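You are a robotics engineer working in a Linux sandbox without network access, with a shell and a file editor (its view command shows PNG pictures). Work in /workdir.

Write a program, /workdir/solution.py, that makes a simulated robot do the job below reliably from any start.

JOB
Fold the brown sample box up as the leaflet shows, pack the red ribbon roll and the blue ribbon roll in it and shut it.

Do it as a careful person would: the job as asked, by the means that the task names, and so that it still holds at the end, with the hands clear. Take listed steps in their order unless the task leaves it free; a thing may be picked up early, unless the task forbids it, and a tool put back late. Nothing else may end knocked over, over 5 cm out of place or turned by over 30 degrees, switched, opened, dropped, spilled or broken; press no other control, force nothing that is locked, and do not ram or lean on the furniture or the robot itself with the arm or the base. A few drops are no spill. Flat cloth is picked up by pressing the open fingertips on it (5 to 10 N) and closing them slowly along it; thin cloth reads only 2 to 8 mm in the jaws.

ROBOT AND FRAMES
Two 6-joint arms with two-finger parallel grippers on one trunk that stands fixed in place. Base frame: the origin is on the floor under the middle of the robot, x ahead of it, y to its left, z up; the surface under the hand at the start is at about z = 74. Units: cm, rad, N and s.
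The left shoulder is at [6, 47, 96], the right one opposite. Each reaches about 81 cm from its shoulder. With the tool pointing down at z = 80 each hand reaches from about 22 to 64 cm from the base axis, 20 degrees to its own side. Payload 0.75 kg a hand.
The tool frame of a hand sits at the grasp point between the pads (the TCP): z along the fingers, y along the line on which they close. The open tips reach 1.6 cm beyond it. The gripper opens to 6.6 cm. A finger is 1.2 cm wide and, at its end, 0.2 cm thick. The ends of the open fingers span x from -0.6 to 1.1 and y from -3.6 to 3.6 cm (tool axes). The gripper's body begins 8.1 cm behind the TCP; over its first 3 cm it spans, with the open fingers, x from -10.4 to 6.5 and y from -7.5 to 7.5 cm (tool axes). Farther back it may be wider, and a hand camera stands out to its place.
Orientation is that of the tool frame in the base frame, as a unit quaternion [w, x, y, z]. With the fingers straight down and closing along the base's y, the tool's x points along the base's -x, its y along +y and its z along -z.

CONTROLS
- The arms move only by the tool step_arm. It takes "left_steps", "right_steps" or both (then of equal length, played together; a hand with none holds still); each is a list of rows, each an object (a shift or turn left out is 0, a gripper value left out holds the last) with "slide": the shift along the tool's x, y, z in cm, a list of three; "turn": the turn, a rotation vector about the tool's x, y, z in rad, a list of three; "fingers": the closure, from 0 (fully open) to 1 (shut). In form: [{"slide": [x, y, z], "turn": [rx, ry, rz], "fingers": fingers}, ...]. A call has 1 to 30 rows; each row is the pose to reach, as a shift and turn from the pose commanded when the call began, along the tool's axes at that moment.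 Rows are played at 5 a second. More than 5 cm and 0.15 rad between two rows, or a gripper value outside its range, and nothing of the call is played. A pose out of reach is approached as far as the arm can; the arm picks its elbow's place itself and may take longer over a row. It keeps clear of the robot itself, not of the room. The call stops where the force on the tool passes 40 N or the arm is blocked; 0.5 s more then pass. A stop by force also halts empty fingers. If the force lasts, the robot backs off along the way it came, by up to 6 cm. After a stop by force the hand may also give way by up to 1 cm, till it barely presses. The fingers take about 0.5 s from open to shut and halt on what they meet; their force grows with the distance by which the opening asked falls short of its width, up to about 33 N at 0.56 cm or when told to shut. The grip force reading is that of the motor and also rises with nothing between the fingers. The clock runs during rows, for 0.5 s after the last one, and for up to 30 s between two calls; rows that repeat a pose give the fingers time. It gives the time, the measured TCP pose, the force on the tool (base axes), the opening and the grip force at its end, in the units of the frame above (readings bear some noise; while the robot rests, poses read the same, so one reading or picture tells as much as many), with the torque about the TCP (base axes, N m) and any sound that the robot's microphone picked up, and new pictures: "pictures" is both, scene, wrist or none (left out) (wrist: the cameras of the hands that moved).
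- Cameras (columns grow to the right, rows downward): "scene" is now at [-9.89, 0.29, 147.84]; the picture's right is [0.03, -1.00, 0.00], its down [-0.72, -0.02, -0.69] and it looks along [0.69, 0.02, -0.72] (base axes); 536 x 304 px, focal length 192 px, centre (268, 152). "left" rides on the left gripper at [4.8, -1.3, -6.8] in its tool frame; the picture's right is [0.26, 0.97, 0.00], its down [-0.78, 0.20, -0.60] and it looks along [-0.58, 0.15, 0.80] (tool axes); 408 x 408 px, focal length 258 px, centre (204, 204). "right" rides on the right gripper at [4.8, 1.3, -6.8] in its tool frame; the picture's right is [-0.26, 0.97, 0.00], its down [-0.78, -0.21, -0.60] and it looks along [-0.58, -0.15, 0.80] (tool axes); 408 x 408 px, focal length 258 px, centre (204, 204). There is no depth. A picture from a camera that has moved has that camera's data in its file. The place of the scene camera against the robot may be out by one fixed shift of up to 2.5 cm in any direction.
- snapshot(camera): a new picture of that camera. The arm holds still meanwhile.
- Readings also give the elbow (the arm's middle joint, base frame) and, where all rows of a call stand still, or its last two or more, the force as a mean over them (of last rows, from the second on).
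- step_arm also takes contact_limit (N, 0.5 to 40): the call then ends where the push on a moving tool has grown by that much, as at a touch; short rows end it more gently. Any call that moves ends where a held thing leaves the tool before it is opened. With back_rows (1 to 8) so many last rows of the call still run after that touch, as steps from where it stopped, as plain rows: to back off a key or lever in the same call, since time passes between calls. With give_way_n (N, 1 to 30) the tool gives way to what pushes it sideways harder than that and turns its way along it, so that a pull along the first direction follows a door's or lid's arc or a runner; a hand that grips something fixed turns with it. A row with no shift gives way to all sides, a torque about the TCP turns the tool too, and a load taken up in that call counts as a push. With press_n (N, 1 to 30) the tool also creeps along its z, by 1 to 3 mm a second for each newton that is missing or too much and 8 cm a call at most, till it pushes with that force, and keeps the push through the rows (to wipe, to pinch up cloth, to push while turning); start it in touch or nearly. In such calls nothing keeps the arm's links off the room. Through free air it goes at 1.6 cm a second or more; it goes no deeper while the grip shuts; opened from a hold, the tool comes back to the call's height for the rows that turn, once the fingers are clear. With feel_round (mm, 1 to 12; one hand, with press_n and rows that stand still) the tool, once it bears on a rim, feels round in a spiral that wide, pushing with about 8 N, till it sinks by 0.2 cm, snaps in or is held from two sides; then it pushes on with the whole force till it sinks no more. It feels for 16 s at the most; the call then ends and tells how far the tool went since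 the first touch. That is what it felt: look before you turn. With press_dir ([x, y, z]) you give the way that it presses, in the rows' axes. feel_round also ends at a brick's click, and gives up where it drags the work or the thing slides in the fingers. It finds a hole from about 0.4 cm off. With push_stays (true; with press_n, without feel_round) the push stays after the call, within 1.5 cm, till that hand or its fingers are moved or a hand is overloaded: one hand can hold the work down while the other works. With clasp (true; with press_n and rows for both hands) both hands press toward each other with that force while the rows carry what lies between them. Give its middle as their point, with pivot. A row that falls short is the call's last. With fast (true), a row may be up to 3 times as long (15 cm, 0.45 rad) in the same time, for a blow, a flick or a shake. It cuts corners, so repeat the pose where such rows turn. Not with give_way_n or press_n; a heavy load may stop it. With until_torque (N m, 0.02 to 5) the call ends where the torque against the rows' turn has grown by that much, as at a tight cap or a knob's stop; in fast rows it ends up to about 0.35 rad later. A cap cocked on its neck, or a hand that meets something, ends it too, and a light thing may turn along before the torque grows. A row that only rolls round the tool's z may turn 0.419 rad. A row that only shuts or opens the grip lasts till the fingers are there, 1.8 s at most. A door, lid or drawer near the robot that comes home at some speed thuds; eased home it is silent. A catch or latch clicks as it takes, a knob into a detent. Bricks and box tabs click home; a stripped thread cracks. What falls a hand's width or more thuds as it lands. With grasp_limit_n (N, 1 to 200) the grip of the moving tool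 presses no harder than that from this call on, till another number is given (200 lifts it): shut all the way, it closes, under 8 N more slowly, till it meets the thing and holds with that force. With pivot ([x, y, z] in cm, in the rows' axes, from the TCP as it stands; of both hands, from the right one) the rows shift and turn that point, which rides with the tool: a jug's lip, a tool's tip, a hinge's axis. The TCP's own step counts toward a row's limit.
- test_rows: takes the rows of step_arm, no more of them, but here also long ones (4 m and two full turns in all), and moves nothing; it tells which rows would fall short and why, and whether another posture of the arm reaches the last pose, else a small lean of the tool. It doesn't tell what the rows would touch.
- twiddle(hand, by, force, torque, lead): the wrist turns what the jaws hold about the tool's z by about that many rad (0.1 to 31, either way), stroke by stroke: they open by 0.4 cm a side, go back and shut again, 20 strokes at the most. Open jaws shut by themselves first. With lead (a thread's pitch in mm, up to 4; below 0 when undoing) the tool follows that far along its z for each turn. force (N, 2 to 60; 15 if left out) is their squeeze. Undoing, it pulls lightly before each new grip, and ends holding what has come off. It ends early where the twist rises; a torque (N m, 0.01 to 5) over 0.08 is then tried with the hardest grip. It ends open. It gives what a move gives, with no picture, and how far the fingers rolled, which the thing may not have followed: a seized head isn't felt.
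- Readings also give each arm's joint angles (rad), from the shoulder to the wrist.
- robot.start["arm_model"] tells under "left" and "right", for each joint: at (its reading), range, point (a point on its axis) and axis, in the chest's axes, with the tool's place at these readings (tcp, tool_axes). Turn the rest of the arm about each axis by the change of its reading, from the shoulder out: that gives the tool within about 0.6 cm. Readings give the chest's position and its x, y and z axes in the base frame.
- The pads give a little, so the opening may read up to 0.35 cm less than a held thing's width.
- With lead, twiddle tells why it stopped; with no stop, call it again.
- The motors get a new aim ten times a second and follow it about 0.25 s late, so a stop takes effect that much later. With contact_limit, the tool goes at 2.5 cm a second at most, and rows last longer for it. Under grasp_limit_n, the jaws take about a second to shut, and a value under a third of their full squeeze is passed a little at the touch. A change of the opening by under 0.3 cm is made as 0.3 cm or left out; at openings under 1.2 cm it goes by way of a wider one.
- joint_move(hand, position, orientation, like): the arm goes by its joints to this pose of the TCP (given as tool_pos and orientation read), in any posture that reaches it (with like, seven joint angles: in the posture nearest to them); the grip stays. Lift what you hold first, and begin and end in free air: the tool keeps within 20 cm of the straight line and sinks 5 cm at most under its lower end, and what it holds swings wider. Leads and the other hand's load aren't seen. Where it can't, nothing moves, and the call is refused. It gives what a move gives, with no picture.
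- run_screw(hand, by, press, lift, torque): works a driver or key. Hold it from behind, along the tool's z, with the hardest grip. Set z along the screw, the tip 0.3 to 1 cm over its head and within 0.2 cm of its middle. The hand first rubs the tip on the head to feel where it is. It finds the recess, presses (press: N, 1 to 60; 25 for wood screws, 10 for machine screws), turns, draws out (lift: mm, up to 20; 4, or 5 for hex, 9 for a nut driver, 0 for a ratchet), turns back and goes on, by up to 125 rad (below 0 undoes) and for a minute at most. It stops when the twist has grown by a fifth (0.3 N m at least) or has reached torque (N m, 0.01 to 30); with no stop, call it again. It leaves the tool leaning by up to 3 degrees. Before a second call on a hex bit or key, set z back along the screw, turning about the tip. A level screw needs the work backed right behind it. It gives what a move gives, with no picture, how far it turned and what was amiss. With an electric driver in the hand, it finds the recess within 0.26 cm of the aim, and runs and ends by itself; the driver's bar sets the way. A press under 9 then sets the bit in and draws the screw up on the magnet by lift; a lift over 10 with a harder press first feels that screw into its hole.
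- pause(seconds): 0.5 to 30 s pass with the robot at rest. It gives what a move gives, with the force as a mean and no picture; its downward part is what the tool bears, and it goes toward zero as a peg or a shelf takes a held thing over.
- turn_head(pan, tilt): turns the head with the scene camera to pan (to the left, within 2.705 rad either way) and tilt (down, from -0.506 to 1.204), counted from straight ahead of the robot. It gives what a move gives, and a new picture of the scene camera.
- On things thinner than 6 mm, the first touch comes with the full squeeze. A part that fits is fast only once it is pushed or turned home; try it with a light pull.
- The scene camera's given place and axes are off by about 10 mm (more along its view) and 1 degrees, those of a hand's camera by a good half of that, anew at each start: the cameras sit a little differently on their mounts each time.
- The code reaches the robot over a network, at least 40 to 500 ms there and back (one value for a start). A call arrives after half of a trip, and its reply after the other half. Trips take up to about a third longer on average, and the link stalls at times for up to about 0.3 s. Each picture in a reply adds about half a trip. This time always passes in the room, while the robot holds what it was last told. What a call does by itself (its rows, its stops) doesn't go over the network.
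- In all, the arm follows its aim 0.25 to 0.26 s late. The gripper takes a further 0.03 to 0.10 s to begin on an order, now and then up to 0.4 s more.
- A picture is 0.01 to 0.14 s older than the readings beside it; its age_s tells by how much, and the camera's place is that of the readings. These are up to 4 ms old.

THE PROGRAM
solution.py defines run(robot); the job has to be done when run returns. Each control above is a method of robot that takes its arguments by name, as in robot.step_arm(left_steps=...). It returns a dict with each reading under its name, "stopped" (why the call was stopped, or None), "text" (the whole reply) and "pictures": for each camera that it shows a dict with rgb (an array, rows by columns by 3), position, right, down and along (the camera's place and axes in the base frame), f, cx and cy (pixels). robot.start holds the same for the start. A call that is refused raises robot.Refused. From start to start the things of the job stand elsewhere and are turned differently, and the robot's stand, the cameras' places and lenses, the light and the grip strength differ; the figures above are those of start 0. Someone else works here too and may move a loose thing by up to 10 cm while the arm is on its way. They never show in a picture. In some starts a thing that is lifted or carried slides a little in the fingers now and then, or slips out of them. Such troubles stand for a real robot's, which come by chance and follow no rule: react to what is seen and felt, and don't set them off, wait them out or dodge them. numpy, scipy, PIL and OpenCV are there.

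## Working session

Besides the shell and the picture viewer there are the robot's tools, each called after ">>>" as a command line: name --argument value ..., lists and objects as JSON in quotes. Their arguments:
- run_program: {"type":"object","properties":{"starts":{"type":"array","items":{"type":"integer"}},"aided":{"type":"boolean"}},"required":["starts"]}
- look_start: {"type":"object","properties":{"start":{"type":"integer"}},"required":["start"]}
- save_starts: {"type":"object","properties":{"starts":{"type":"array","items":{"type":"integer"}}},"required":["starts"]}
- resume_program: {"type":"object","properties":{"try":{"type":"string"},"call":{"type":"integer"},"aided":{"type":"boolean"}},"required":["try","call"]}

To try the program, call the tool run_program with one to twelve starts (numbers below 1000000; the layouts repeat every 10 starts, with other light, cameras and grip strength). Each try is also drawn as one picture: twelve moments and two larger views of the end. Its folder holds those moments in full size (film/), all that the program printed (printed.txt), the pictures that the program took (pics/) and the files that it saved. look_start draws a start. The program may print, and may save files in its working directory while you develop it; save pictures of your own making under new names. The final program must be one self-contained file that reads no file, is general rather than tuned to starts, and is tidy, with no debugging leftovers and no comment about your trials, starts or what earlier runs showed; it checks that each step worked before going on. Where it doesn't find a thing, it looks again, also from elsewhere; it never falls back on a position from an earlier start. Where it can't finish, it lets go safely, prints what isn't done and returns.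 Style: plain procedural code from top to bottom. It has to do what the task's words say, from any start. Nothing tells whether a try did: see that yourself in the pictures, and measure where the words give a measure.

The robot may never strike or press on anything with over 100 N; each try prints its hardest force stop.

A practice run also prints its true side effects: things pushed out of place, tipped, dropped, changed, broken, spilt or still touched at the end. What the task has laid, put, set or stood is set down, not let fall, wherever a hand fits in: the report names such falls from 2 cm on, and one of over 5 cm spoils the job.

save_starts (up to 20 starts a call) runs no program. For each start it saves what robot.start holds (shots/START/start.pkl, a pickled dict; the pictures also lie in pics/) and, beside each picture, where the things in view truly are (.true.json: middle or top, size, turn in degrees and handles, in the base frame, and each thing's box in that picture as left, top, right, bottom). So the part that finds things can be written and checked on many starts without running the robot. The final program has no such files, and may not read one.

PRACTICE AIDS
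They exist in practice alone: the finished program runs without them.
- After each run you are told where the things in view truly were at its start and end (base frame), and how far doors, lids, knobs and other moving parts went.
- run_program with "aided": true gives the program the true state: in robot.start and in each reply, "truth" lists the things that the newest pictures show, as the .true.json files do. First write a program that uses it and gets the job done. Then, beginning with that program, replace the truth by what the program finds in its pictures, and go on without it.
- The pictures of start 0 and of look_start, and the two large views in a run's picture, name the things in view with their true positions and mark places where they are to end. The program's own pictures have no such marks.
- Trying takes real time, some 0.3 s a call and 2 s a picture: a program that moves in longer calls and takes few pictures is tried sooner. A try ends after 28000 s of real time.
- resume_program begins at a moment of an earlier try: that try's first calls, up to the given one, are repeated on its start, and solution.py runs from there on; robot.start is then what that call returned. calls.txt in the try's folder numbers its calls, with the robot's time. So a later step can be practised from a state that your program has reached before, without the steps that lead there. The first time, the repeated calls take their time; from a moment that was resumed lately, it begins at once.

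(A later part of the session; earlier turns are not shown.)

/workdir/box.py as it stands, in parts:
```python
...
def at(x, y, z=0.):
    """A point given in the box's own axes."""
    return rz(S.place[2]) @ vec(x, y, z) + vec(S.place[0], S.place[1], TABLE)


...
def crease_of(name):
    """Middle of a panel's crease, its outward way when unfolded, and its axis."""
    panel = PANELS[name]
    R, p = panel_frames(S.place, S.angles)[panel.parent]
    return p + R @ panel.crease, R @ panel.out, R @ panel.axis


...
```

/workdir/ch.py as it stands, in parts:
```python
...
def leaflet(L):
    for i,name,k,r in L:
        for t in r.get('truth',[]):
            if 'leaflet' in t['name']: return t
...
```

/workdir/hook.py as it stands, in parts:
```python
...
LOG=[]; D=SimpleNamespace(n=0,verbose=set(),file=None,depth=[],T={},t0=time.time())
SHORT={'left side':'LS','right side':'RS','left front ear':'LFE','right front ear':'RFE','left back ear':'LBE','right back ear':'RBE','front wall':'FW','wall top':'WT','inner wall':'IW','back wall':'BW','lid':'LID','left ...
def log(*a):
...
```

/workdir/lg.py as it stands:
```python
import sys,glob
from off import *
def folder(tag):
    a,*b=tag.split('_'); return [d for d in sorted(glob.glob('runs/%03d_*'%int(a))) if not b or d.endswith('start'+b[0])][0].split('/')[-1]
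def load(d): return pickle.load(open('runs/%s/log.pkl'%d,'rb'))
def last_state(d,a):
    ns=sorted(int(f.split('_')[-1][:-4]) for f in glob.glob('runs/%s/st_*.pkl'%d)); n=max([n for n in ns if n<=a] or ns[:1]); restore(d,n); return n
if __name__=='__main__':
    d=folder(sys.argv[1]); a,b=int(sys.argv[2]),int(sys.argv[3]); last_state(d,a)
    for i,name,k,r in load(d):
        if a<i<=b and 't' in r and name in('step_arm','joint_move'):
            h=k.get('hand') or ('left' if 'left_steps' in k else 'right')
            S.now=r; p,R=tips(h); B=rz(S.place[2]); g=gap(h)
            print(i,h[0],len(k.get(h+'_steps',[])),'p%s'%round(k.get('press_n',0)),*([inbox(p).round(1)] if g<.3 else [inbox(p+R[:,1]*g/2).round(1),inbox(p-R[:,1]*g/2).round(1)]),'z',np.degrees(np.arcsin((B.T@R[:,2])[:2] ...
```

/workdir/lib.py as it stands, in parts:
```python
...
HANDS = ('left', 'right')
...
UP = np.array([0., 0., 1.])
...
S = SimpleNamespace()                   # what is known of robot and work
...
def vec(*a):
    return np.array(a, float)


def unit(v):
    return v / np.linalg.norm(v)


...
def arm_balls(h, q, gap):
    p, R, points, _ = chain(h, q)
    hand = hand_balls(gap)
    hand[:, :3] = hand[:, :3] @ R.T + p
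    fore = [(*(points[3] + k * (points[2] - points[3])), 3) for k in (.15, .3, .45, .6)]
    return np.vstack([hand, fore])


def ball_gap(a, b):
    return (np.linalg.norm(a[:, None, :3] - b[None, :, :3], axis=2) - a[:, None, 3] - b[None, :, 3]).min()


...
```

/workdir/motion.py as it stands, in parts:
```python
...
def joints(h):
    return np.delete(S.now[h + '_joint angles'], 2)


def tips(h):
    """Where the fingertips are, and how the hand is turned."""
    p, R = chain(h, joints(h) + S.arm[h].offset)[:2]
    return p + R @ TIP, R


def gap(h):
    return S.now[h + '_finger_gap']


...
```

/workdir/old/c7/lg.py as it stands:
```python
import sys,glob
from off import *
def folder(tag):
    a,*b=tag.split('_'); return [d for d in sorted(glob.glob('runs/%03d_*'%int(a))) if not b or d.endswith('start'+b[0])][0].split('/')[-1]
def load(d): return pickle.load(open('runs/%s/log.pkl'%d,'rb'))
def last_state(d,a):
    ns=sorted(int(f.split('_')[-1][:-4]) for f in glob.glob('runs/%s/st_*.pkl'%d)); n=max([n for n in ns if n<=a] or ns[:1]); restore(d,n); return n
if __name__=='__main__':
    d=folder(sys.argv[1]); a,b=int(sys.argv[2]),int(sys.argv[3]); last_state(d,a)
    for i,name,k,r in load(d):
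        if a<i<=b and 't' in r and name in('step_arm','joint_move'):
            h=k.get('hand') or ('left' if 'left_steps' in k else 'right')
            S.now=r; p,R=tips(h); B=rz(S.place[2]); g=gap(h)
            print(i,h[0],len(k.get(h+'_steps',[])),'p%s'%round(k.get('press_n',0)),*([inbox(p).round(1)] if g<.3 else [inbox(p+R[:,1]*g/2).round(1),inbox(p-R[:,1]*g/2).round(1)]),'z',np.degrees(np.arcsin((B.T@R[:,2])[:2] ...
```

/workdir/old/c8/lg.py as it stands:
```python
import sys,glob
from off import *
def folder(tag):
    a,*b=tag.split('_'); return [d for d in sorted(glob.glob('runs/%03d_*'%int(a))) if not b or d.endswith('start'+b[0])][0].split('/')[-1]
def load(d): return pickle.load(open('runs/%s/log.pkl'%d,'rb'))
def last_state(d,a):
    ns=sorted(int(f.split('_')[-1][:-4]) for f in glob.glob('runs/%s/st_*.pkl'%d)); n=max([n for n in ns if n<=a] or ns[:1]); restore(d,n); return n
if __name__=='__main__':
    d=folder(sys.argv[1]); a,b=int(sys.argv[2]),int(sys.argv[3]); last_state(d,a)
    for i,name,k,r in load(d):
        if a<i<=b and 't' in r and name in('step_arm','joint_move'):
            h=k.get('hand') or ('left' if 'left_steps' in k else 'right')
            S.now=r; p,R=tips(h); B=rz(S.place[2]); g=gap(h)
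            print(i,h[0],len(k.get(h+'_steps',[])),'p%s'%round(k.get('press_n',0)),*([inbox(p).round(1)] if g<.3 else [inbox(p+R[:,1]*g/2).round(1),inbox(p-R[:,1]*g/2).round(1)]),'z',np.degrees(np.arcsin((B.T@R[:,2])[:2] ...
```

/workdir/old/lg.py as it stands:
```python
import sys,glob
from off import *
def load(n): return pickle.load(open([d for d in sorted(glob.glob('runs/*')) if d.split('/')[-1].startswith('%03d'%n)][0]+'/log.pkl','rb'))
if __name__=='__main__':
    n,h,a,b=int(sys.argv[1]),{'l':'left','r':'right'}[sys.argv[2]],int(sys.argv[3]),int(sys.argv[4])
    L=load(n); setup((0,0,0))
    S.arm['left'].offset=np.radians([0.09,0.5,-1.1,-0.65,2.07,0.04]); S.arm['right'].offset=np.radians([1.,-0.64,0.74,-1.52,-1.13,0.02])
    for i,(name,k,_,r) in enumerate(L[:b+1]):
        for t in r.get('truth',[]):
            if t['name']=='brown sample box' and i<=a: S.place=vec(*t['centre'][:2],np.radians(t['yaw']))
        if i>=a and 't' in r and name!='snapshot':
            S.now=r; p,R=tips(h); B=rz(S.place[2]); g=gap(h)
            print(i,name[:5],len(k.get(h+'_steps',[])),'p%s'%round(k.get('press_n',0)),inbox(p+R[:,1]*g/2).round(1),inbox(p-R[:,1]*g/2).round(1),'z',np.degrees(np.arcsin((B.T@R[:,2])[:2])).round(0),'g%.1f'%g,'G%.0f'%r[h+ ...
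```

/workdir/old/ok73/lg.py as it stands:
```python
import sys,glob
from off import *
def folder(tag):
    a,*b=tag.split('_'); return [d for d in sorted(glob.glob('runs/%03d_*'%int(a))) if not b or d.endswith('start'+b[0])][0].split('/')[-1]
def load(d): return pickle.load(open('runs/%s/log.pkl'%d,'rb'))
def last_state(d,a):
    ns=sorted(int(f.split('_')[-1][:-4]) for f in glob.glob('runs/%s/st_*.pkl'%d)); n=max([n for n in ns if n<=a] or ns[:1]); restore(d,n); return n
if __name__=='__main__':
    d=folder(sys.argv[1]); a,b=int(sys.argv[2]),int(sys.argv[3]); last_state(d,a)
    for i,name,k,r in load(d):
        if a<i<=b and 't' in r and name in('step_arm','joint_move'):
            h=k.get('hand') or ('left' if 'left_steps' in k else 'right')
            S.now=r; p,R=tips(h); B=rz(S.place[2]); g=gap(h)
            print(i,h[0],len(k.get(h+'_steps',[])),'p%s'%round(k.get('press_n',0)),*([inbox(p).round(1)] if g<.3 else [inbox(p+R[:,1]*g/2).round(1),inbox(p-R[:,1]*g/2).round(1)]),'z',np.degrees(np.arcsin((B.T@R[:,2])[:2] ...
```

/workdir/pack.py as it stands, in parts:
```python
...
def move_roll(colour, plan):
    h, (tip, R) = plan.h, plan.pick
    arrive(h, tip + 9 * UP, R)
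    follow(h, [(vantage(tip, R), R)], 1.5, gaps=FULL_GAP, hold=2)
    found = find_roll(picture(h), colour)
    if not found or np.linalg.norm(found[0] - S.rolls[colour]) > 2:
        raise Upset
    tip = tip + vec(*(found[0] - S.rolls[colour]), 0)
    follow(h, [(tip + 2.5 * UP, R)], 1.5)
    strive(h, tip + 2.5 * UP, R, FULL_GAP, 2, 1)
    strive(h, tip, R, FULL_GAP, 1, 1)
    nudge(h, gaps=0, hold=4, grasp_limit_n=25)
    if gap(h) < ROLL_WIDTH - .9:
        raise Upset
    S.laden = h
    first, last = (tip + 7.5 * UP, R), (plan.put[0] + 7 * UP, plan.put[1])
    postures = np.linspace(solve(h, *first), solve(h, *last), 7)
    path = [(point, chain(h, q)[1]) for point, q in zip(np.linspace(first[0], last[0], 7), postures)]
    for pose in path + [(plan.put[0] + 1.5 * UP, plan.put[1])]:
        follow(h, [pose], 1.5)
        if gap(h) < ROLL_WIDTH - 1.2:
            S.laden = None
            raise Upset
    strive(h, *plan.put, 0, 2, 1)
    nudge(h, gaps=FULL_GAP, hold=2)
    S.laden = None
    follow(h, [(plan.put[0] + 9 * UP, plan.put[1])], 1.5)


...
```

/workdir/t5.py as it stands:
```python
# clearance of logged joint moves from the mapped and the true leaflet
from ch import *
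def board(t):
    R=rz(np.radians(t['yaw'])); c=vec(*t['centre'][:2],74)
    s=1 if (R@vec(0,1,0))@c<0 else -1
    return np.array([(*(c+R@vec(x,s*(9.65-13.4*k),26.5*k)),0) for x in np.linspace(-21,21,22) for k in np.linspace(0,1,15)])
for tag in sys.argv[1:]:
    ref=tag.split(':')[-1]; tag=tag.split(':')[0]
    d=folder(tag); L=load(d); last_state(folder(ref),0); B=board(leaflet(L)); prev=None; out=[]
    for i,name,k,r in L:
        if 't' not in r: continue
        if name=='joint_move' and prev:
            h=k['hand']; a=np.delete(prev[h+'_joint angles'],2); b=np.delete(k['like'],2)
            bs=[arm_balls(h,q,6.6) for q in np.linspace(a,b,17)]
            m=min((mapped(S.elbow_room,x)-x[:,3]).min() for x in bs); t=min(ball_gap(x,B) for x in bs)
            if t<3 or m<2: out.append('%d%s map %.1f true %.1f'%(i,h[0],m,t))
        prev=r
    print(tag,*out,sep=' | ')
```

```bash
cd /workdir && awk '$1>330 && $1<460' runs/076_start30/dev.txt | cut -c1-170; cat > t6.py <<'E'
from ch import *
exec(open('t5.py').read().split('for tag')[0])
d=folder(sys.argv[1]); L=load(d); last_state(d,0); B=board(leaflet(L))
for i,name,k,r in L:
    if int(sys.argv[2])<=i<=int(sys.argv[3]) and 't' in r:
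        S.now=r; t=[t for t in r.get('truth',[]) if 'leaflet' in t['name']]; b=[t for t in r.get('truth',[]) if t['name']=='brown sample box']
        print(i,name,k.get('hand',''),*['%.1f'%ball_gap(arm_balls(h,joints(h),gap(h)),B) for h in HANDS],t[0]['centre'] if t else '',(b[0]['centre'],b[0]['yaw']) if b else '')
E
python3 t6.py 76_30 385 428
```

```text
344 look t602 (43.9 -7.4 190) e(0.2 -0.4 -0) RS=66/68 cpu1
344 bend right side 154
352   bent: want [25.1  2.1] got 26 r [4.7 1.8 1. ] g2.3 [ 0.  4. 25.] box [-0.2 -0.6] 0 RS=147 RFE=-28 RBE=-28
360 look t633 (43.6 -7.5 190) e(-0.1 -0.4 -1) RS=86/84 RFE=-9/-10 RBE=-10/-10 cpu3
360 stroke inner wall
360 carry [ 37.   -14.     3.14]
373 look t661 (37.0 -14.0 180) e(-0.1 -0.3 -1) cpu1
373   score 0.6 margin 0.6 right
402 look t716 (36.7 -14.9 183) e(-0.1 -0.3 -0) cpu1
402 stroke inner wall
429 look t766 (36.2 -15.6 183) e(-0.2 -0.3 -1) cpu1
429 carry [40.   -8.    3.14]
442 look t791 (40.0 -8.1 179) e(-0.0 -0.3 -1) cpu1
442 fold_ear 1 1
453 look t811 (40.4 -9.0 180) e(-0.1 -0.3 -0) RFE=-15/-10 cpu1
385 step_arm  74.5 40.7  ([37.3, -13.3, 74.2], -179.0)
386 step_arm  74.5 40.5  ([37.4, -13.5, 74.2], -179.0)
387 step_arm  74.5 40.2  ([37.5, -13.7, 74.2], -178.0)
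388 step_arm  74.5 38.0  ([37.5, -13.8, 74.2], -178.0)
389 step_arm  74.5 35.4  ([37.6, -14.1, 74.2], -177.0)
390 step_arm  74.5 33.6  ([37.7, -14.1, 74.2], -177.0)
391 step_arm  74.5 33.5  ([37.7, -14.1, 74.2], -177.0)
392 step_arm  74.5 34.0  ([37.5, -14.7, 74.2], -178.0)
393 step_arm  74.5 39.3  ([37.2, -16.3, 74.2], -178.0)
394 step_arm  74.5 40.1  ([37.4, -15.5, 74.2], -178.0)
395 step_arm  74.5 40.6  ([37.4, -14.9, 74.2], -178.0)
396 step_arm  74.5 43.1  ([36.8, -14.6, 74.2], -177.0)
397 joint_move right 74.5 43.0  ([36.8, -14.6, 74.2], -177.0)
398 joint_move right 74.5 14.5 [61.1, -48.2, 87.3] ([36.8, -14.6, 74.2], -177.0)
399 pause  74.5 14.5 [61.1, -48.2, 87.3] ([36.8, -14.6, 74.2], -177.0)
403 joint_move right 74.5 41.7  ([36.8, -14.6, 74.2], -177.0)
405 step_arm  74.5 39.1  ([36.8, -14.6, 74.2], -177.0)
406 step_arm  74.5 38.9  ([36.8, -14.6, 74.2], -177.0)
407 step_arm  74.5 38.9  ([36.9, -14.6, 74.2], -177.0)
408 step_arm  74.5 38.8  ([36.9, -14.6, 74.2], -177.0)
409 step_arm  74.5 39.0  ([37.0, -14.3, 74.2], -177.0)
410 step_arm  74.5 39.0  ([37.0, -14.4, 74.2], -177.0)
411 step_arm  74.5 38.9  ([37.0, -14.4, 74.2], -177.0)
412 step_arm  74.5 38.6  ([37.1, -14.6, 74.2], -176.0)
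413 step_arm  74.5 38.4  ([37.2, -14.9, 74.2], -175.0)
414 step_arm  74.5 37.9  ([37.2, -15.4, 74.2], -175.0)
415 step_arm  74.5 35.3  ([37.2, -15.5, 74.2], -175.0)
416 step_arm  74.5 32.6  ([37.3, -15.7, 74.2], -174.0)
417 step_arm  74.5 32.1  ([37.3, -15.7, 74.2], -174.0)
418 step_arm  74.5 32.0  ([37.3, -15.7, 74.2], -174.0)
419 step_arm  74.5 32.0  ([37.2, -16.3, 74.2], -175.0)
420 step_arm  74.5 37.3  ([36.7, -18.0, 74.2], -176.0)
421 step_arm  74.5 38.3  ([37.2, -16.6, 74.2], -177.0)
422 step_arm  74.5 39.6  ([36.6, -15.6, 74.2], -177.0)
423 step_arm  74.5 42.4  ([36.4, -15.3, 74.2], -176.0)
424 joint_move right 74.5 42.6  ([36.4, -15.3, 74.2], -176.0)
425 joint_move right 74.5 14.8 [61.6, -49.0, 87.3] ([36.4, -15.3, 74.2], -176.0)
426 pause  74.5 14.9 [61.6, -49.0, 87.3] ([36.4, -15.3, 74.2], -176.0)
```

```bash
cd /workdir && cat > s1.py <<'E'
# all strokes of some runs
from lg import *
import re
rows=[]
LONG={v:k for k,v in SHORT.items()}
for run in sys.argv[1:]:
  for f in sorted(glob.glob('runs/%03d_*'%int(run))):
    d=f.split('/')[-1]
    if not glob.glob(f+'/st_*.pkl'): continue
    L={i:(name,k,r) for i,name,k,r in load(d)}; lines=open(f+'/dev.txt').read().splitlines()
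    for j,l in enumerate(lines):
        m=re.match(r'(\d+) stroke (.*)',l)
        if not m: continue
        nm=m[2]; a=int(m[1]); b=None; moved=False; stop=''
        for l2 in lines[j+1:]:
            w=l2.split()
            if len(w)<2 or not w[0].isdigit(): continue
            if w[1] in('carry','drag'): moved=True
            if w[1]=='STOP': stop=int(w[0])
            if w[1]=='look':
                if moved: a=int(w[0]); moved=False
                else: b=int(w[0]); break
        if b is None: continue
        last_state(d,a); est=S.angles[nm]+(S.angles['wall top'] if nm=='inner wall' else 0)
        crease,out,axis=crease_of('wall top' if nm=='inner wall' else nm); seq=[]
        for i in range(a+1,b+1):
            if i not in L: continue
            name,k,r=L[i]
            if name=='step_arm':
                h='left' if 'left_steps' in k else 'right'; S.now=r; p,R=tips(h); y=R[:,1]*np.sign(R[:,1]@out)
                T={t['name'].replace('brown sample box','').strip():t for t in r.get('truth',[])}
                ang=T[nm]['now']+(T['wall top']['now'] if nm=='inner wall' and 'wall top' in T else 0) if nm in T else np.nan
                B=np.array([out,axis,UP]); bx=T.get('')
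                seq.append(dict(i=i,h=h,press=k.get('press_n',0),lim=k.get('grasp_limit_n'),n=len(k[h+'_steps']),gap=gap(h),inner=B@(p-y*gap(h)/2-crease),outer=B@(p+y*gap(h)/2-crease),roll=np.degrees(np.arcsin(y[2])),lean=np.degrees(np.arcsin(R[:,2]@axis)),F=B@vec(*r[h+'_force']),M=B@vec(*r[h+'_moment']),ang=ang,stop=bool(r.get('stopped')),box=B@(vec(*bx['centre'])-at(0,0)) if bx else np.full(3,np.nan),yaw=((bx['yaw']-np.degrees(S.place[2])+180)%360-180) if bx else np.nan,tilt=bx.get('tilt') if bx else None,flip=np.sign(R[:,1]@out),q=joints(h),grip=r[h+'_grip_force']))
        if not seq: continue
        h=seq[0]['h']; v=(crease-S.arm[h].shoulder)*(1,1,0)
        rows.append(dict(tag=d,name=nm,a=a,b=b,est=est,seq=seq,stop=stop,h=h,dist=np.linalg.norm(v),az=np.degrees(np.arctan2(unit(v)@axis,unit(v)@out))))
pickle.dump(rows,open('/tmp/strokes.pkl','wb')); print(len(rows))
E
time python3 s1.py 74 75 76 77; cat > s2.py <<'E'
import pickle,numpy as np,sys
from collections import defaultdict
R=pickle.load(open('/tmp/strokes.pkl','rb'))
SH={'left side':'LS','right side':'RS','inner wall':'IW','left lid wing':'LW','right lid wing':'RW','lid flap':'FL'}
g=defaultdict(list)
for r in R: g[r['tag'],r['name']].append(r)
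for nm in SH:
  print('==',nm)
  for (tag,n),rs in g.items():
    if n!=nm: continue
    s=''; last=None
    for r in rs:
        A=np.array([x['ang'] for x in r['seq']]); x=r['seq'][min(3,len(r['seq'])-1)]
        key='%s%+d az%.0f d%.0f l%.0f'%(r['h'][0],x['flip'],r['az'],r['dist'],x['lean'])
        if last is None or r['h']!=last[0] or abs(r['az']-last[1])>12 or abs(x['lean']-last[2])>7 or abs(r['dist']-last[3])>4: s+=' [%s]'%key; last=r['h'],r['az'],x['lean'],r['dist']
        s+=' %.0f>%.0f%s'%(np.nanmax(A),A[-1],'!' if r['stop'] else '') if np.isfinite(A).any() else ' ?'
    print(tag[1:3]+'_'+tag.split('start')[1],s)
E
python3 s2.py 2>/dev/null
```

```text
749
== left side
74_10  [r-1 az-66 d41 l-1] 38>16 51>25 65>34 127>73
74_15  [r-1 az-58 d62 l-21] 30>9! 46>22 62>32 [r-1 az-71 d62 l-23] 122>69
74_16  [r-1 az-77 d46 l-1] 2>1 18>10 44>20 60>30 129>73
74_18  [r-1 az-73 d65 l-22] 15>4 7>5! 44>20 [r-1 az-85 d64 l-23] 60>31 114>63
74_19  [r-1 az-79 d60 l-12] 18>3 40>18 57>28 122>69
75_20  [r-1 az-66 d41 l-1] 19>8 46>22 60>30 [r-1 az-78 d39 l-1] 128>73
75_21  [r-1 az-58 d61 l-22] 35>12 48>23 [r-1 az-69 d60 l-12] 63>33 124>71
75_22  [r-1 az-57 d62 l-22] 38>15 51>25 66>36 [r-1 az-64 d60 l-12] 128>73
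75_23  [r-1 az-58 d62 l-22] 39>18 52>nan! [r-1 az-67 d60 l-12] 64>33 132>75
75_24  [l+1 az65 d62 l22] 33>14! [l+1 az73 d61 l12] 49>24 25>25! 65>33 107>60!
75_25  [l+1 az59 d60 l22] 18>8 35>14! [l+1 az70 d59 l12] 49>24 63>31 113>64
75_26  [r-1 az-77 d46 l-2] 18>2! 38>14 [r-1 az-92 d46 l-2] 47>23 62>32 127>71
75_27  [l+1 az82 d64 l21] 16>6! 44>19 60>29 115>64
75_28  [r-1 az-81 d64 l-22] 38>17 55>27 114>64
75_29  [r-1 az-80 d60 l-11] 16>6 46>22 62>33 125>71
76_30  [r-1 az-66 d41 l-1] 19>8 47>23 60>31 117>66
76_31  [r-1 az-58 d61 l-21] 19>6 44>20 58>30 [r-1 az-73 d60 l-12] 116>66
76_32  [r-1 az-58 d62 l-22] 38>16 53>25 75>39 [r-1 az-67 d60 l-12] 128>73
76_33  [r-1 az-70 d64 l-22] 18>8 47>22 62>32 117>55 [l+1 az51 d60 l22] 60>nan!
76_34  [l+1 az61 d60 l12] 35>14 45>19! 42>20! [l+1 az78 d59 l12] 57>28 109>53 128>72
76_35  [l+1 az63 d61 l22] 37>16 37>17! [l+1 az64 d60 l12] 51>25 116>66
76_36  [r-1 az-77 d46 l-1] 18>7 46>22 63>30 128>73
76_37  [l+1 az82 d65 l21] 16>5! 43>19 57>26 36>nan! 118>66
76_38  [r-1 az-82 d65 l-21] 38>17 56>28 120>69
76_39  [r-1 az-79 d60 l-12] 15>2 39>18 53>27 70>36 127>72
77_40  [r-1 az-66 d41 l-1] 20>6 46>22 61>31 127>72
77_41  [l+1 az53 d61 l21] 17>2 40>17 56>28 [l+1 az52 d59 l12] 114>64
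77_42  [r-1 az-58 d62 l-22] 38>17 53>26 73>38 [r-1 az-70 d60 l-12] 127>72
77_43  [r-1 az-57 d62 l-22] 39>17 54>26 [r-1 az-67 d60 l-12] 116>66
77_44  [l+1 az55 d62 l22] 46>20 58>29 69>37 [l+1 az59 d59 l12] 110>63!
77_45  [l+1 az64 d61 l22] 36>16 [l+1 az63 d60 l12] 50>25 50>25! 115>65
77_46  [r-1 az-77 d46 l-2] 1>0 17>9 10>10! 43>20 59>28 126>72
77_47  [l+1 az75 d63 l22] 2>0 2>0 2>0 2>0 [l+1 az78 d61 l12] 18>7 25>9! 21>11! [l+1 az90 d62 l23] 46>22 32>nan! 66>34
77_48  [r-1 az-75 d65 l-22] 14>4 42>19 60>31 122>69
77_49  [r-1 az-79 d60 l-11] 18>6 45>22 63>32 125>71
77_50  [r-1 az-66 d41 l-1] 20>5 44>20 39>21! [r-1 az-79 d39 l-1] 58>29 128>72
== right side
74_10  [r+1 az125 d47 l11] 40>14 54>27 115>63
74_15  [l+1 az-109 d56 l-22] 40>18 57>28 [l-1 az-103 d55 l-12] 106>54 120>65!
74_16  [r+1 az71 d47 l2] 19>9! 49>24 [r+1 az84 d45 l1] 63>33 92>52! 128>73
74_18  [r+1 az91 d63 l22] 39>18 54>27 [l+1 az-148 d45 l-21] 72>36 [r+1 az91 d63 l23] 126>71
74_19  [r+1 az79 d59 l12] 17>4 42>19 60>30 126>72
75_20  [r-1 az125 d50 l11] 40>18 [r-1 az128 d50 l22] 59>28 119>67
75_21  [l+1 az-117 d52 l-11] 39>15 [l+1 az-120 d52 l-22] 54>28 75>39 125>72
75_22  [l+1 az-128 d49 l-11] 39>17 [l+1 az-130 d49 l-22] 57>28 116>65
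75_23  [r+1 az86 d62 l21] 38>17 54>27 116>65
75_24  [l+1 az-110 d58 l-22] 40>18! 58>27 77>39 125>70
75_25  [l+1 az-109 d56 l-22] 40>18 56>27 75>36 124>69
75_26  [r+1 az62 d48 l1] 35>14! 56>27 [r+1 az76 d46 l2] 74>37 127>72
75_27  [l-1 az-80 d64 l-22] 17>3 41>18 57>26 84>41 126>71
75_28  [r+1 az75 d65 l22] 16>7 42>20 59>29 117>66
75_29  [r+1 az77 d59 l12] 17>6 46>22 24>23! 27>23! [r+1 az91 d58 l12] 63>33 128>72
76_30  [r+1 az124 d47 l11] 39>14 52>26 78>41 [r-1 az135 d48 l22] 121>68
76_31  [l+1 az-118 d52 l-11] 39>14 [l+1 az-121 d52 l-22] 52>26 74>38 125>70
76_32  [l+1 az-128 d50 l-22] 1>1! 40>14 56>27 121>68
76_33  [r+1 az87 d62 l21] 1>0 39>18 55>27 73>37 [l+1 az-144 d46 l-21] 89>48! [r+1 az94 d62 l23] 126>71
76_34  [l+1 az-112 d57 l-21] 40>18 56>29 92>50 [l-1 az-105 d55 l-12] 130>73
76_35  [l+1 az-109 d56 l-21] 40>18 59>30 121>68
76_36  [r+1 az77 d46 l1] 18>6 45>22 60>29 104>60!
76_37  [r-1 az180 d40 l-0] 40>15 [r+1 az-180 d42 l-0] 54>27 [r-1 az119 d53 l22] 75>39 [l+1 az-116 d54 l-22] 126>72
76_38  [r+1 az77 d65 l22] 14>1 39>18 56>28 115>65
76_39  [r+1 az77 d58 l12] 17>6 45>22 61>32 127>72
77_40  [r+1 az125 d47 l11] 18>7 47>19 58>24 [r-1 az135 d48 l22] 120>68
77_41  [l+1 az-118 d52 l-11] 1>0! [l+1 az-119 d53 l-21] 1>1! 41>18! [l+1 az-114 d53 l-12] 57>27 120>68
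77_42  [l+1 az-128 d50 l-22] 39>17 58>29 122>68
77_43  [r+1 az86 d62 l21] 38>17 54>27 29>28! 117>66
77_44  [l+1 az-112 d56 l-22] 31>11 49>24 65>34 125>70
77_45  [l+1 az-109 d56 l-22] 40>18 60>30 [l-1 az-102 d56 l-12] 39>31! [l-1 az-102 d57 l-23] 126>71
77_46  [r+1 az73 d48 l1] 19>9 49>24 43>24! [r+1 az88 d46 l1] 64>32 127>72
77_48  [r+1 az91 d63 l21] 40>18 55>28 [l+1 az-146 d45 l-11] 118>67
77_49  [r+1 az79 d59 l12] 16>4! 43>20 58>29 35>31! 120>68
77_50  [r+1 az124 d48 l11] 40>14 16>16! [r-1 az127 d50 l22] 55>28 116>65
== inner wall
74_10  [l-1 az128 d53 l22] 45>20 [l-1 az131 d53 l33] 118>65
74_15  [l+1 az107 d47 l2] 42>13 54>25
74_16  [r+1 az35 d53 l1] 43>16 52>24
74_18  [l+1 az92 d47 l1] 40>16 55>25
74_19  [l-1 az109 d51 l11] 41>14 59>28
75_20  [l-1 az128 d55 l32] 1>1! 45>21 56>25
75_21  [l+1 az106 d52 l11] 44>17 56>27
75_22  [l-1 az117 d51 l11] 40>12 [l-1 az120 d51 l23] 54>26
75_23  [l-1 az114 d49 l11] 44>18 62>26
75_24  [l-1 az136 d48 l21] 43>12 57>28
75_25  [l-1 az135 d48 l21] 40>12 54>27
75_26  [r-1 az27 d59 l32] 20>3! [l-1 az124 d51 l22] 49>23 55>24
75_27  [l-1 az135 d48 l21] 45>20 60>29
75_28  [l+1 az104 d48 l2] 44>17 59>28
75_29  [l-1 az105 d54 l21] 46>20 58>27
76_30  [r+1 az34 d56 l11] 45>19 [r+1 az36 d54 l1] 56>28
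76_31  [l+1 az102 d51 l11] 44>17 54>27
76_32  [l-1 az113 d52 l11] 40>12 [l-1 az119 d52 l22] 54>25
76_33  [l-1 az141 d45 l11] 43>12 [l-1 az143 d46 l21] 54>26
76_34  [l-1 az136 d48 l21] 43>12 56>26
76_35  [l-1 az136 d48 l21] 45>19 64>30
76_36  [r-1 az24 d58 l32] 2>0 [l-1 az125 d53 l22] 44>18 [l-1 az126 d53 l32] 49>20
76_37  [l-1 az143 d47 l21] 45>20 60>30
76_38  [l+1 az95 d52 l1] 44>17 57>27
76_39  [l-1 az111 d53 l21] 45>20 59>29
77_40  [l-1 az126 d55 l32] 27>8! 39>11! 42>10
77_41  [l-1 az153 d42 l11] 43>12 54>26
77_42  [l-1 az109 d53 l11] 41>13 [l-1 az114 d53 l23] 53>25
77_43  [l-1 az109 d51 l11] 43>14 52>26
77_44  [l-1 az163 d41 l0] 43>13 54>24
77_45  [l-1 az136 d48 l21] 45>18 63>30
77_46  [l-1 az125 d53 l22] 45>19 [l-1 az127 d53 l33] 45>20
77_48  [l+1 az88 d53 l1] 42>18 57>28
77_49  [l-1 az134 d48 l21] 45>19 59>29
77_50  [r+1 az32 d54 l1] 1>1 1>1 1>0 1>0 1>1 1>0 1>1 1>1
== left lid wing
74_15  [r-1 az-35 d47 l-1] 40>18 53>27 72>38 [r-1 az-36 d42 l-0] 139>78
74_16  [r-1 az-20 d45 l10] 40>18 52>25 63>33 [r-1 az-21 d41 l10] 123>70
74_18  [r-1 az-31 d47 l-1] 40>19 58>28 70>39! [r-1 az-34 d41 l-0] 143>82
74_19  [r-1 az-28 d49 l-1] 38>16 53>26 [r-1 az-23 d47 l10] 67>36 126>72
75_20  [r-1 az-21 d48 l10] 40>18 52>26 [r-1 az-26 d45 l-0] 66>35 133>76
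75_21  [r-1 az-27 d48 l-1] 42>16 50>23 [r-1 az-24 d45 l9] 60>31 76>41 [r-1 az-29 d42 l-0] 142>82
75_22  [r-1 az-29 d48 l-1] 38>16 53>25 [r-1 az-24 d46 l9] 62>33 [r-1 az-26 d45 l-0] 112>63
75_23  [r-1 az-32 d46 l-1] 41>19 60>30 111>63
75_24  [r-1 az-28 d49 l-1] 39>18 54>27 67>36 [r-1 az-31 d44 l-0] 138>80
75_25  [r-1 az-26 d48 l-0] 41>19 [r-1 az-24 d47 l10] 53>26 [r-1 az-26 d45 l-1] 70>38 128>73
75_26  [r-1 az-21 d49 l10] 42>18 53>26 63>34 [r-1 az-20 d44 l10] 112>63
75_27  [r-1 az-25 d48 l-0] 40>19 [r-1 az-23 d46 l10] 52>25 62>30 [r-1 az-28 d43 l-0] 108>55 141>76
75_28  [r-1 az-28 d48 l-1] 39>18 54>27 69>37 [r-1 az-24 d44 l10] 127>73
75_29  [r-1 az-33 d47 l-1] 39>17 54>26 70>37 141>82
76_30  [r-1 az-20 d45 l10] 40>19 53>26 65>32 [r-1 az-28 d39 l10] 113>64
76_31  [r-1 az-29 d48 l-1] 40>18 54>26 [r-1 az-25 d45 l10] 65>35 118>67
76_32  [r-1 az-31 d47 l-1] 5>0 39>16 54>26 67>34 [r-1 az-25 d43 l10] 126>70
76_33  [r-1 az-26 d49 l-1] 51>21 61>31 [r-1 az-24 d46 l9] 68>38 127>73
76_34  [r-1 az-24 d48 l-0] 43>22 64>32 [r-1 az-24 d45 l10] 111>62
76_35  [r-1 az-28 d48 l-1] 41>19 60>31 131>74!
76_37  [r-1 az-26 d47 l-1] 41>19 [r-1 az-24 d45 l9] 53>26 63>30 68>37 [r-1 az-28 d40 l-0] 135>78
76_38  [r-1 az-32 d47 l-1] 39>17 54>26 70>38 140>77!
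76_39  [r-1 az-31 d46 l-1] 39>17 52>25 [r-1 az-23 d44 l10] 62>30 115>66
77_40  [r-1 az-18 d45 l10] 39>17 52>24 [r-1 az-21 d41 l10] 61>28 126>71
77_41  [r-1 az-28 d49 l-1] 40>18 59>29 112>63
77_42  [r-1 az-29 d48 l-1] 38>18 54>26 [r-1 az-24 d46 l9] 64>33 123>70
77_43  [r-1 az-29 d49 l-1] 23>6 46>22 65>36 111>63
77_44  [r-1 az-28 d50 l-0] 51>23 64>34 72>40 [r-1 az-34 d44 l-0] 142>78
77_45  [r-1 az-25 d46 l-1] 23>6 48>22 [r-1 az-25 d45 l10] 58>29 [r-1 az-29 d43 l-1] 127>72
77_46  [r-1 az-23 d45 l9] 40>18 51>25 60>30 [r-1 az-24 d41 l10] 90>46 140>81
77_48  [r-1 az-30 d45 l-1] 41>18 [r-1 az-26 d44 l9] 52>26 63>33 [r-1 az-27 d41 l-0] 114>65
77_49  [r-1 az-26 d49 l-1] 38>16 [r-1 az-23 d48 l10] 50>23 61>29 68>37 126>72
== right lid wing
74_15  [r+1 az134 d36 l1] 40>18 57>29 95>46 127>72
74_16  [r+1 az148 d32 l1] 40>18 57>30 110>62
74_18  [r+1 az136 d36 l1] 40>17 57>30 112>60 129>73
74_19  [r+1 az138 d36 l1] 40>18 61>32 126>72
75_20  [r+1 az147 d34 l0] 40>16 52>26 125>71
75_21  [r+1 az138 d36 l1] 38>16 54>28 74>37 126>73
75_22  [r+1 az137 d36 l1] 39>16 53>27 77>33 126>72
75_23  [r+1 az136 d36 l1] 40>16 53>27 76>40 128>73
75_24  [r+1 az137 d36 l1] 39>18 56>29 90>39 126>71
75_25  [r+1 az137 d36 l1] 37>15! 52>26 71>34 128>72
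75_26  [r+1 az144 d35 l0] 39>18 56>28 76>40 127>71
75_27  [r+1 az136 d36 l1] 39>18 56>28 94>46 127>72
75_28  [r+1 az138 d36 l1] 40>18 56>29 100>52 127>73
75_29  [r+1 az137 d36 l1] 40>18 57>27 86>42 [r-1 az145 d39 l21] 127>73
76_30  [r+1 az147 d31 l0] 21>12 47>22 60>29 88>43 [r+1 az152 d36 l1] 129>73
76_31  [r+1 az138 d36 l1] 38>16 54>27 77>38 127>72
76_32  [r+1 az136 d36 l1] 39>15 50>25 74>36 130>74
76_33  [r+1 az139 d36 l1] 36>13 50>25 65>32 124>70
76_34  [r+1 az138 d36 l0] 38>12 48>23 63>30 77>37 127>72
76_35  [r+1 az136 d36 l1] 41>15 34>18! 59>29 105>59!
76_37  [r+1 az137 d36 l0] 39>18 56>29 108>58
76_38  [r+1 az136 d36 l1] 41>19 61>31 126>72
76_39  [r+1 az138 d36 l1] 42>20 60>29 126>72
77_40  [r+1 az149 d32 l0] 22>12 47>22 61>27 128>72
77_41  [r+1 az137 d36 l1] 40>18 60>29 127>73
77_42  [r+1 az137 d36 l1] 40>18 57>29 87>42 128>73
77_43  [r+1 az137 d36 l1] 41>19 59>27 120>63!
77_44  [r+1 az136 d36 l1] 37>15 51>25 64>33 123>69
77_45  [r+1 az138 d36 l1] 40>15 51>26 74>37 128>73
77_46  [r+1 az148 d34 l0] 40>18 58>28 74>37 127>72
77_48  [r+1 az135 d36 l1] 40>19 57>27 84>39 128>74
77_49  [r+1 az137 d36 l1] 39>17 56>28 110>58
== lid flap
74_15  [r-1 az-113 d41 l-1] 40>15 53>26 73>33 139>76
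74_16  [r-1 az-104 d39 l-1] 40>15 52>26 110>57 148>84
74_18  [r+1 az-119 d41 l-1] 41>18 57>28 80>37 140>80
74_19  [r-1 az-114 d42 l-1] 39>15 54>27 140>80
75_20  [r-1 az-108 d41 l-1] 39>9 46>22 64>31 [r+1 az-124 d44 l-1] 134>76
75_21  [r-1 az-113 d41 l-1] 41>18 58>30 79>40 137>70
75_22  [r-1 az-114 d42 l-1] 39>14 52>26 110>58 140>76
75_23  [r-1 az-114 d43 l-1] 40>15 53>27 100>61 137>74
75_24  [r+1 az-117 d41 l-1] 1>1! 40>18 58>29 79>38 [r+1 az-130 d43 l-2] 139>75
75_25  [r-1 az-111 d44 l-1] 41>17 55>28 98>49 [r+1 az-126 d45 l-1] 138>75
75_26  [r-1 az-107 d42 l-1] 41>18 56>28 82>41 141>78
75_27  [r+1 az-115 d42 l-1] 40>15 52>26 72>32 131>74
75_28  [r+1 az-115 d42 l-1] 40>18 62>31 139>80
75_29  [r-1 az-112 d44 l-1] 41>18 59>30 87>45 140>78
76_30  [r-1 az-107 d40 l-1] 39>15 52>26 78>39 [r+1 az-121 d40 l-2] 140>80
76_31  [r-1 az-112 d41 l-1] 41>18 57>29 110>58 118>65
76_32  [r+1 az-117 d41 l-1] 40>17 63>30 139>78
76_33  [r-1 az-114 d42 l-1] 40>16 53>27 75>37 130>74
76_34  [r+1 az-115 d42 l-1] 39>13 50>25 66>35 140>79
76_35  [r-1 az-110 d46 l-1] 40>17 56>29 [r+1 az-119 d47 l-11] 132>75
76_37  [r+1 az-118 d41 l-1] 41>18 59>30 110>61
76_38  [r+1 az-116 d41 l-1] 41>19 62>30 136>78
76_39  [r-1 az-114 d41 l-1] 40>16 53>27 83>46 138>80
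77_40  [r-1 az-105 d40 l-1] 40>14 52>26 122>69
77_41  [r-1 az-113 d42 l-1] 40>15 54>28 120>69
77_42  [r+1 az-115 d42 l-1] 41>17 55>28 137>78
77_43  [r-1 az-111 d45 l-1] 40>18 56>29 132>75
77_44  [r+1 az-117 d40 l-1] 39>14 51>25 65>35 122>66
77_45  [r-1 az-111 d44 l-1] 22>9 50>25 72>34 139>75
77_46  [r-1 az-105 d42 l-1] 39>17 55>28 135>77
77_48  [r-1 az-112 d43 l-1] 41>19 63>30 137>79
77_49  [r+1 az-120 d40 l-1] 41>16 54>27 137>79
real	0m56.157s
user	0m52.376s
sys	0m2.637s
```

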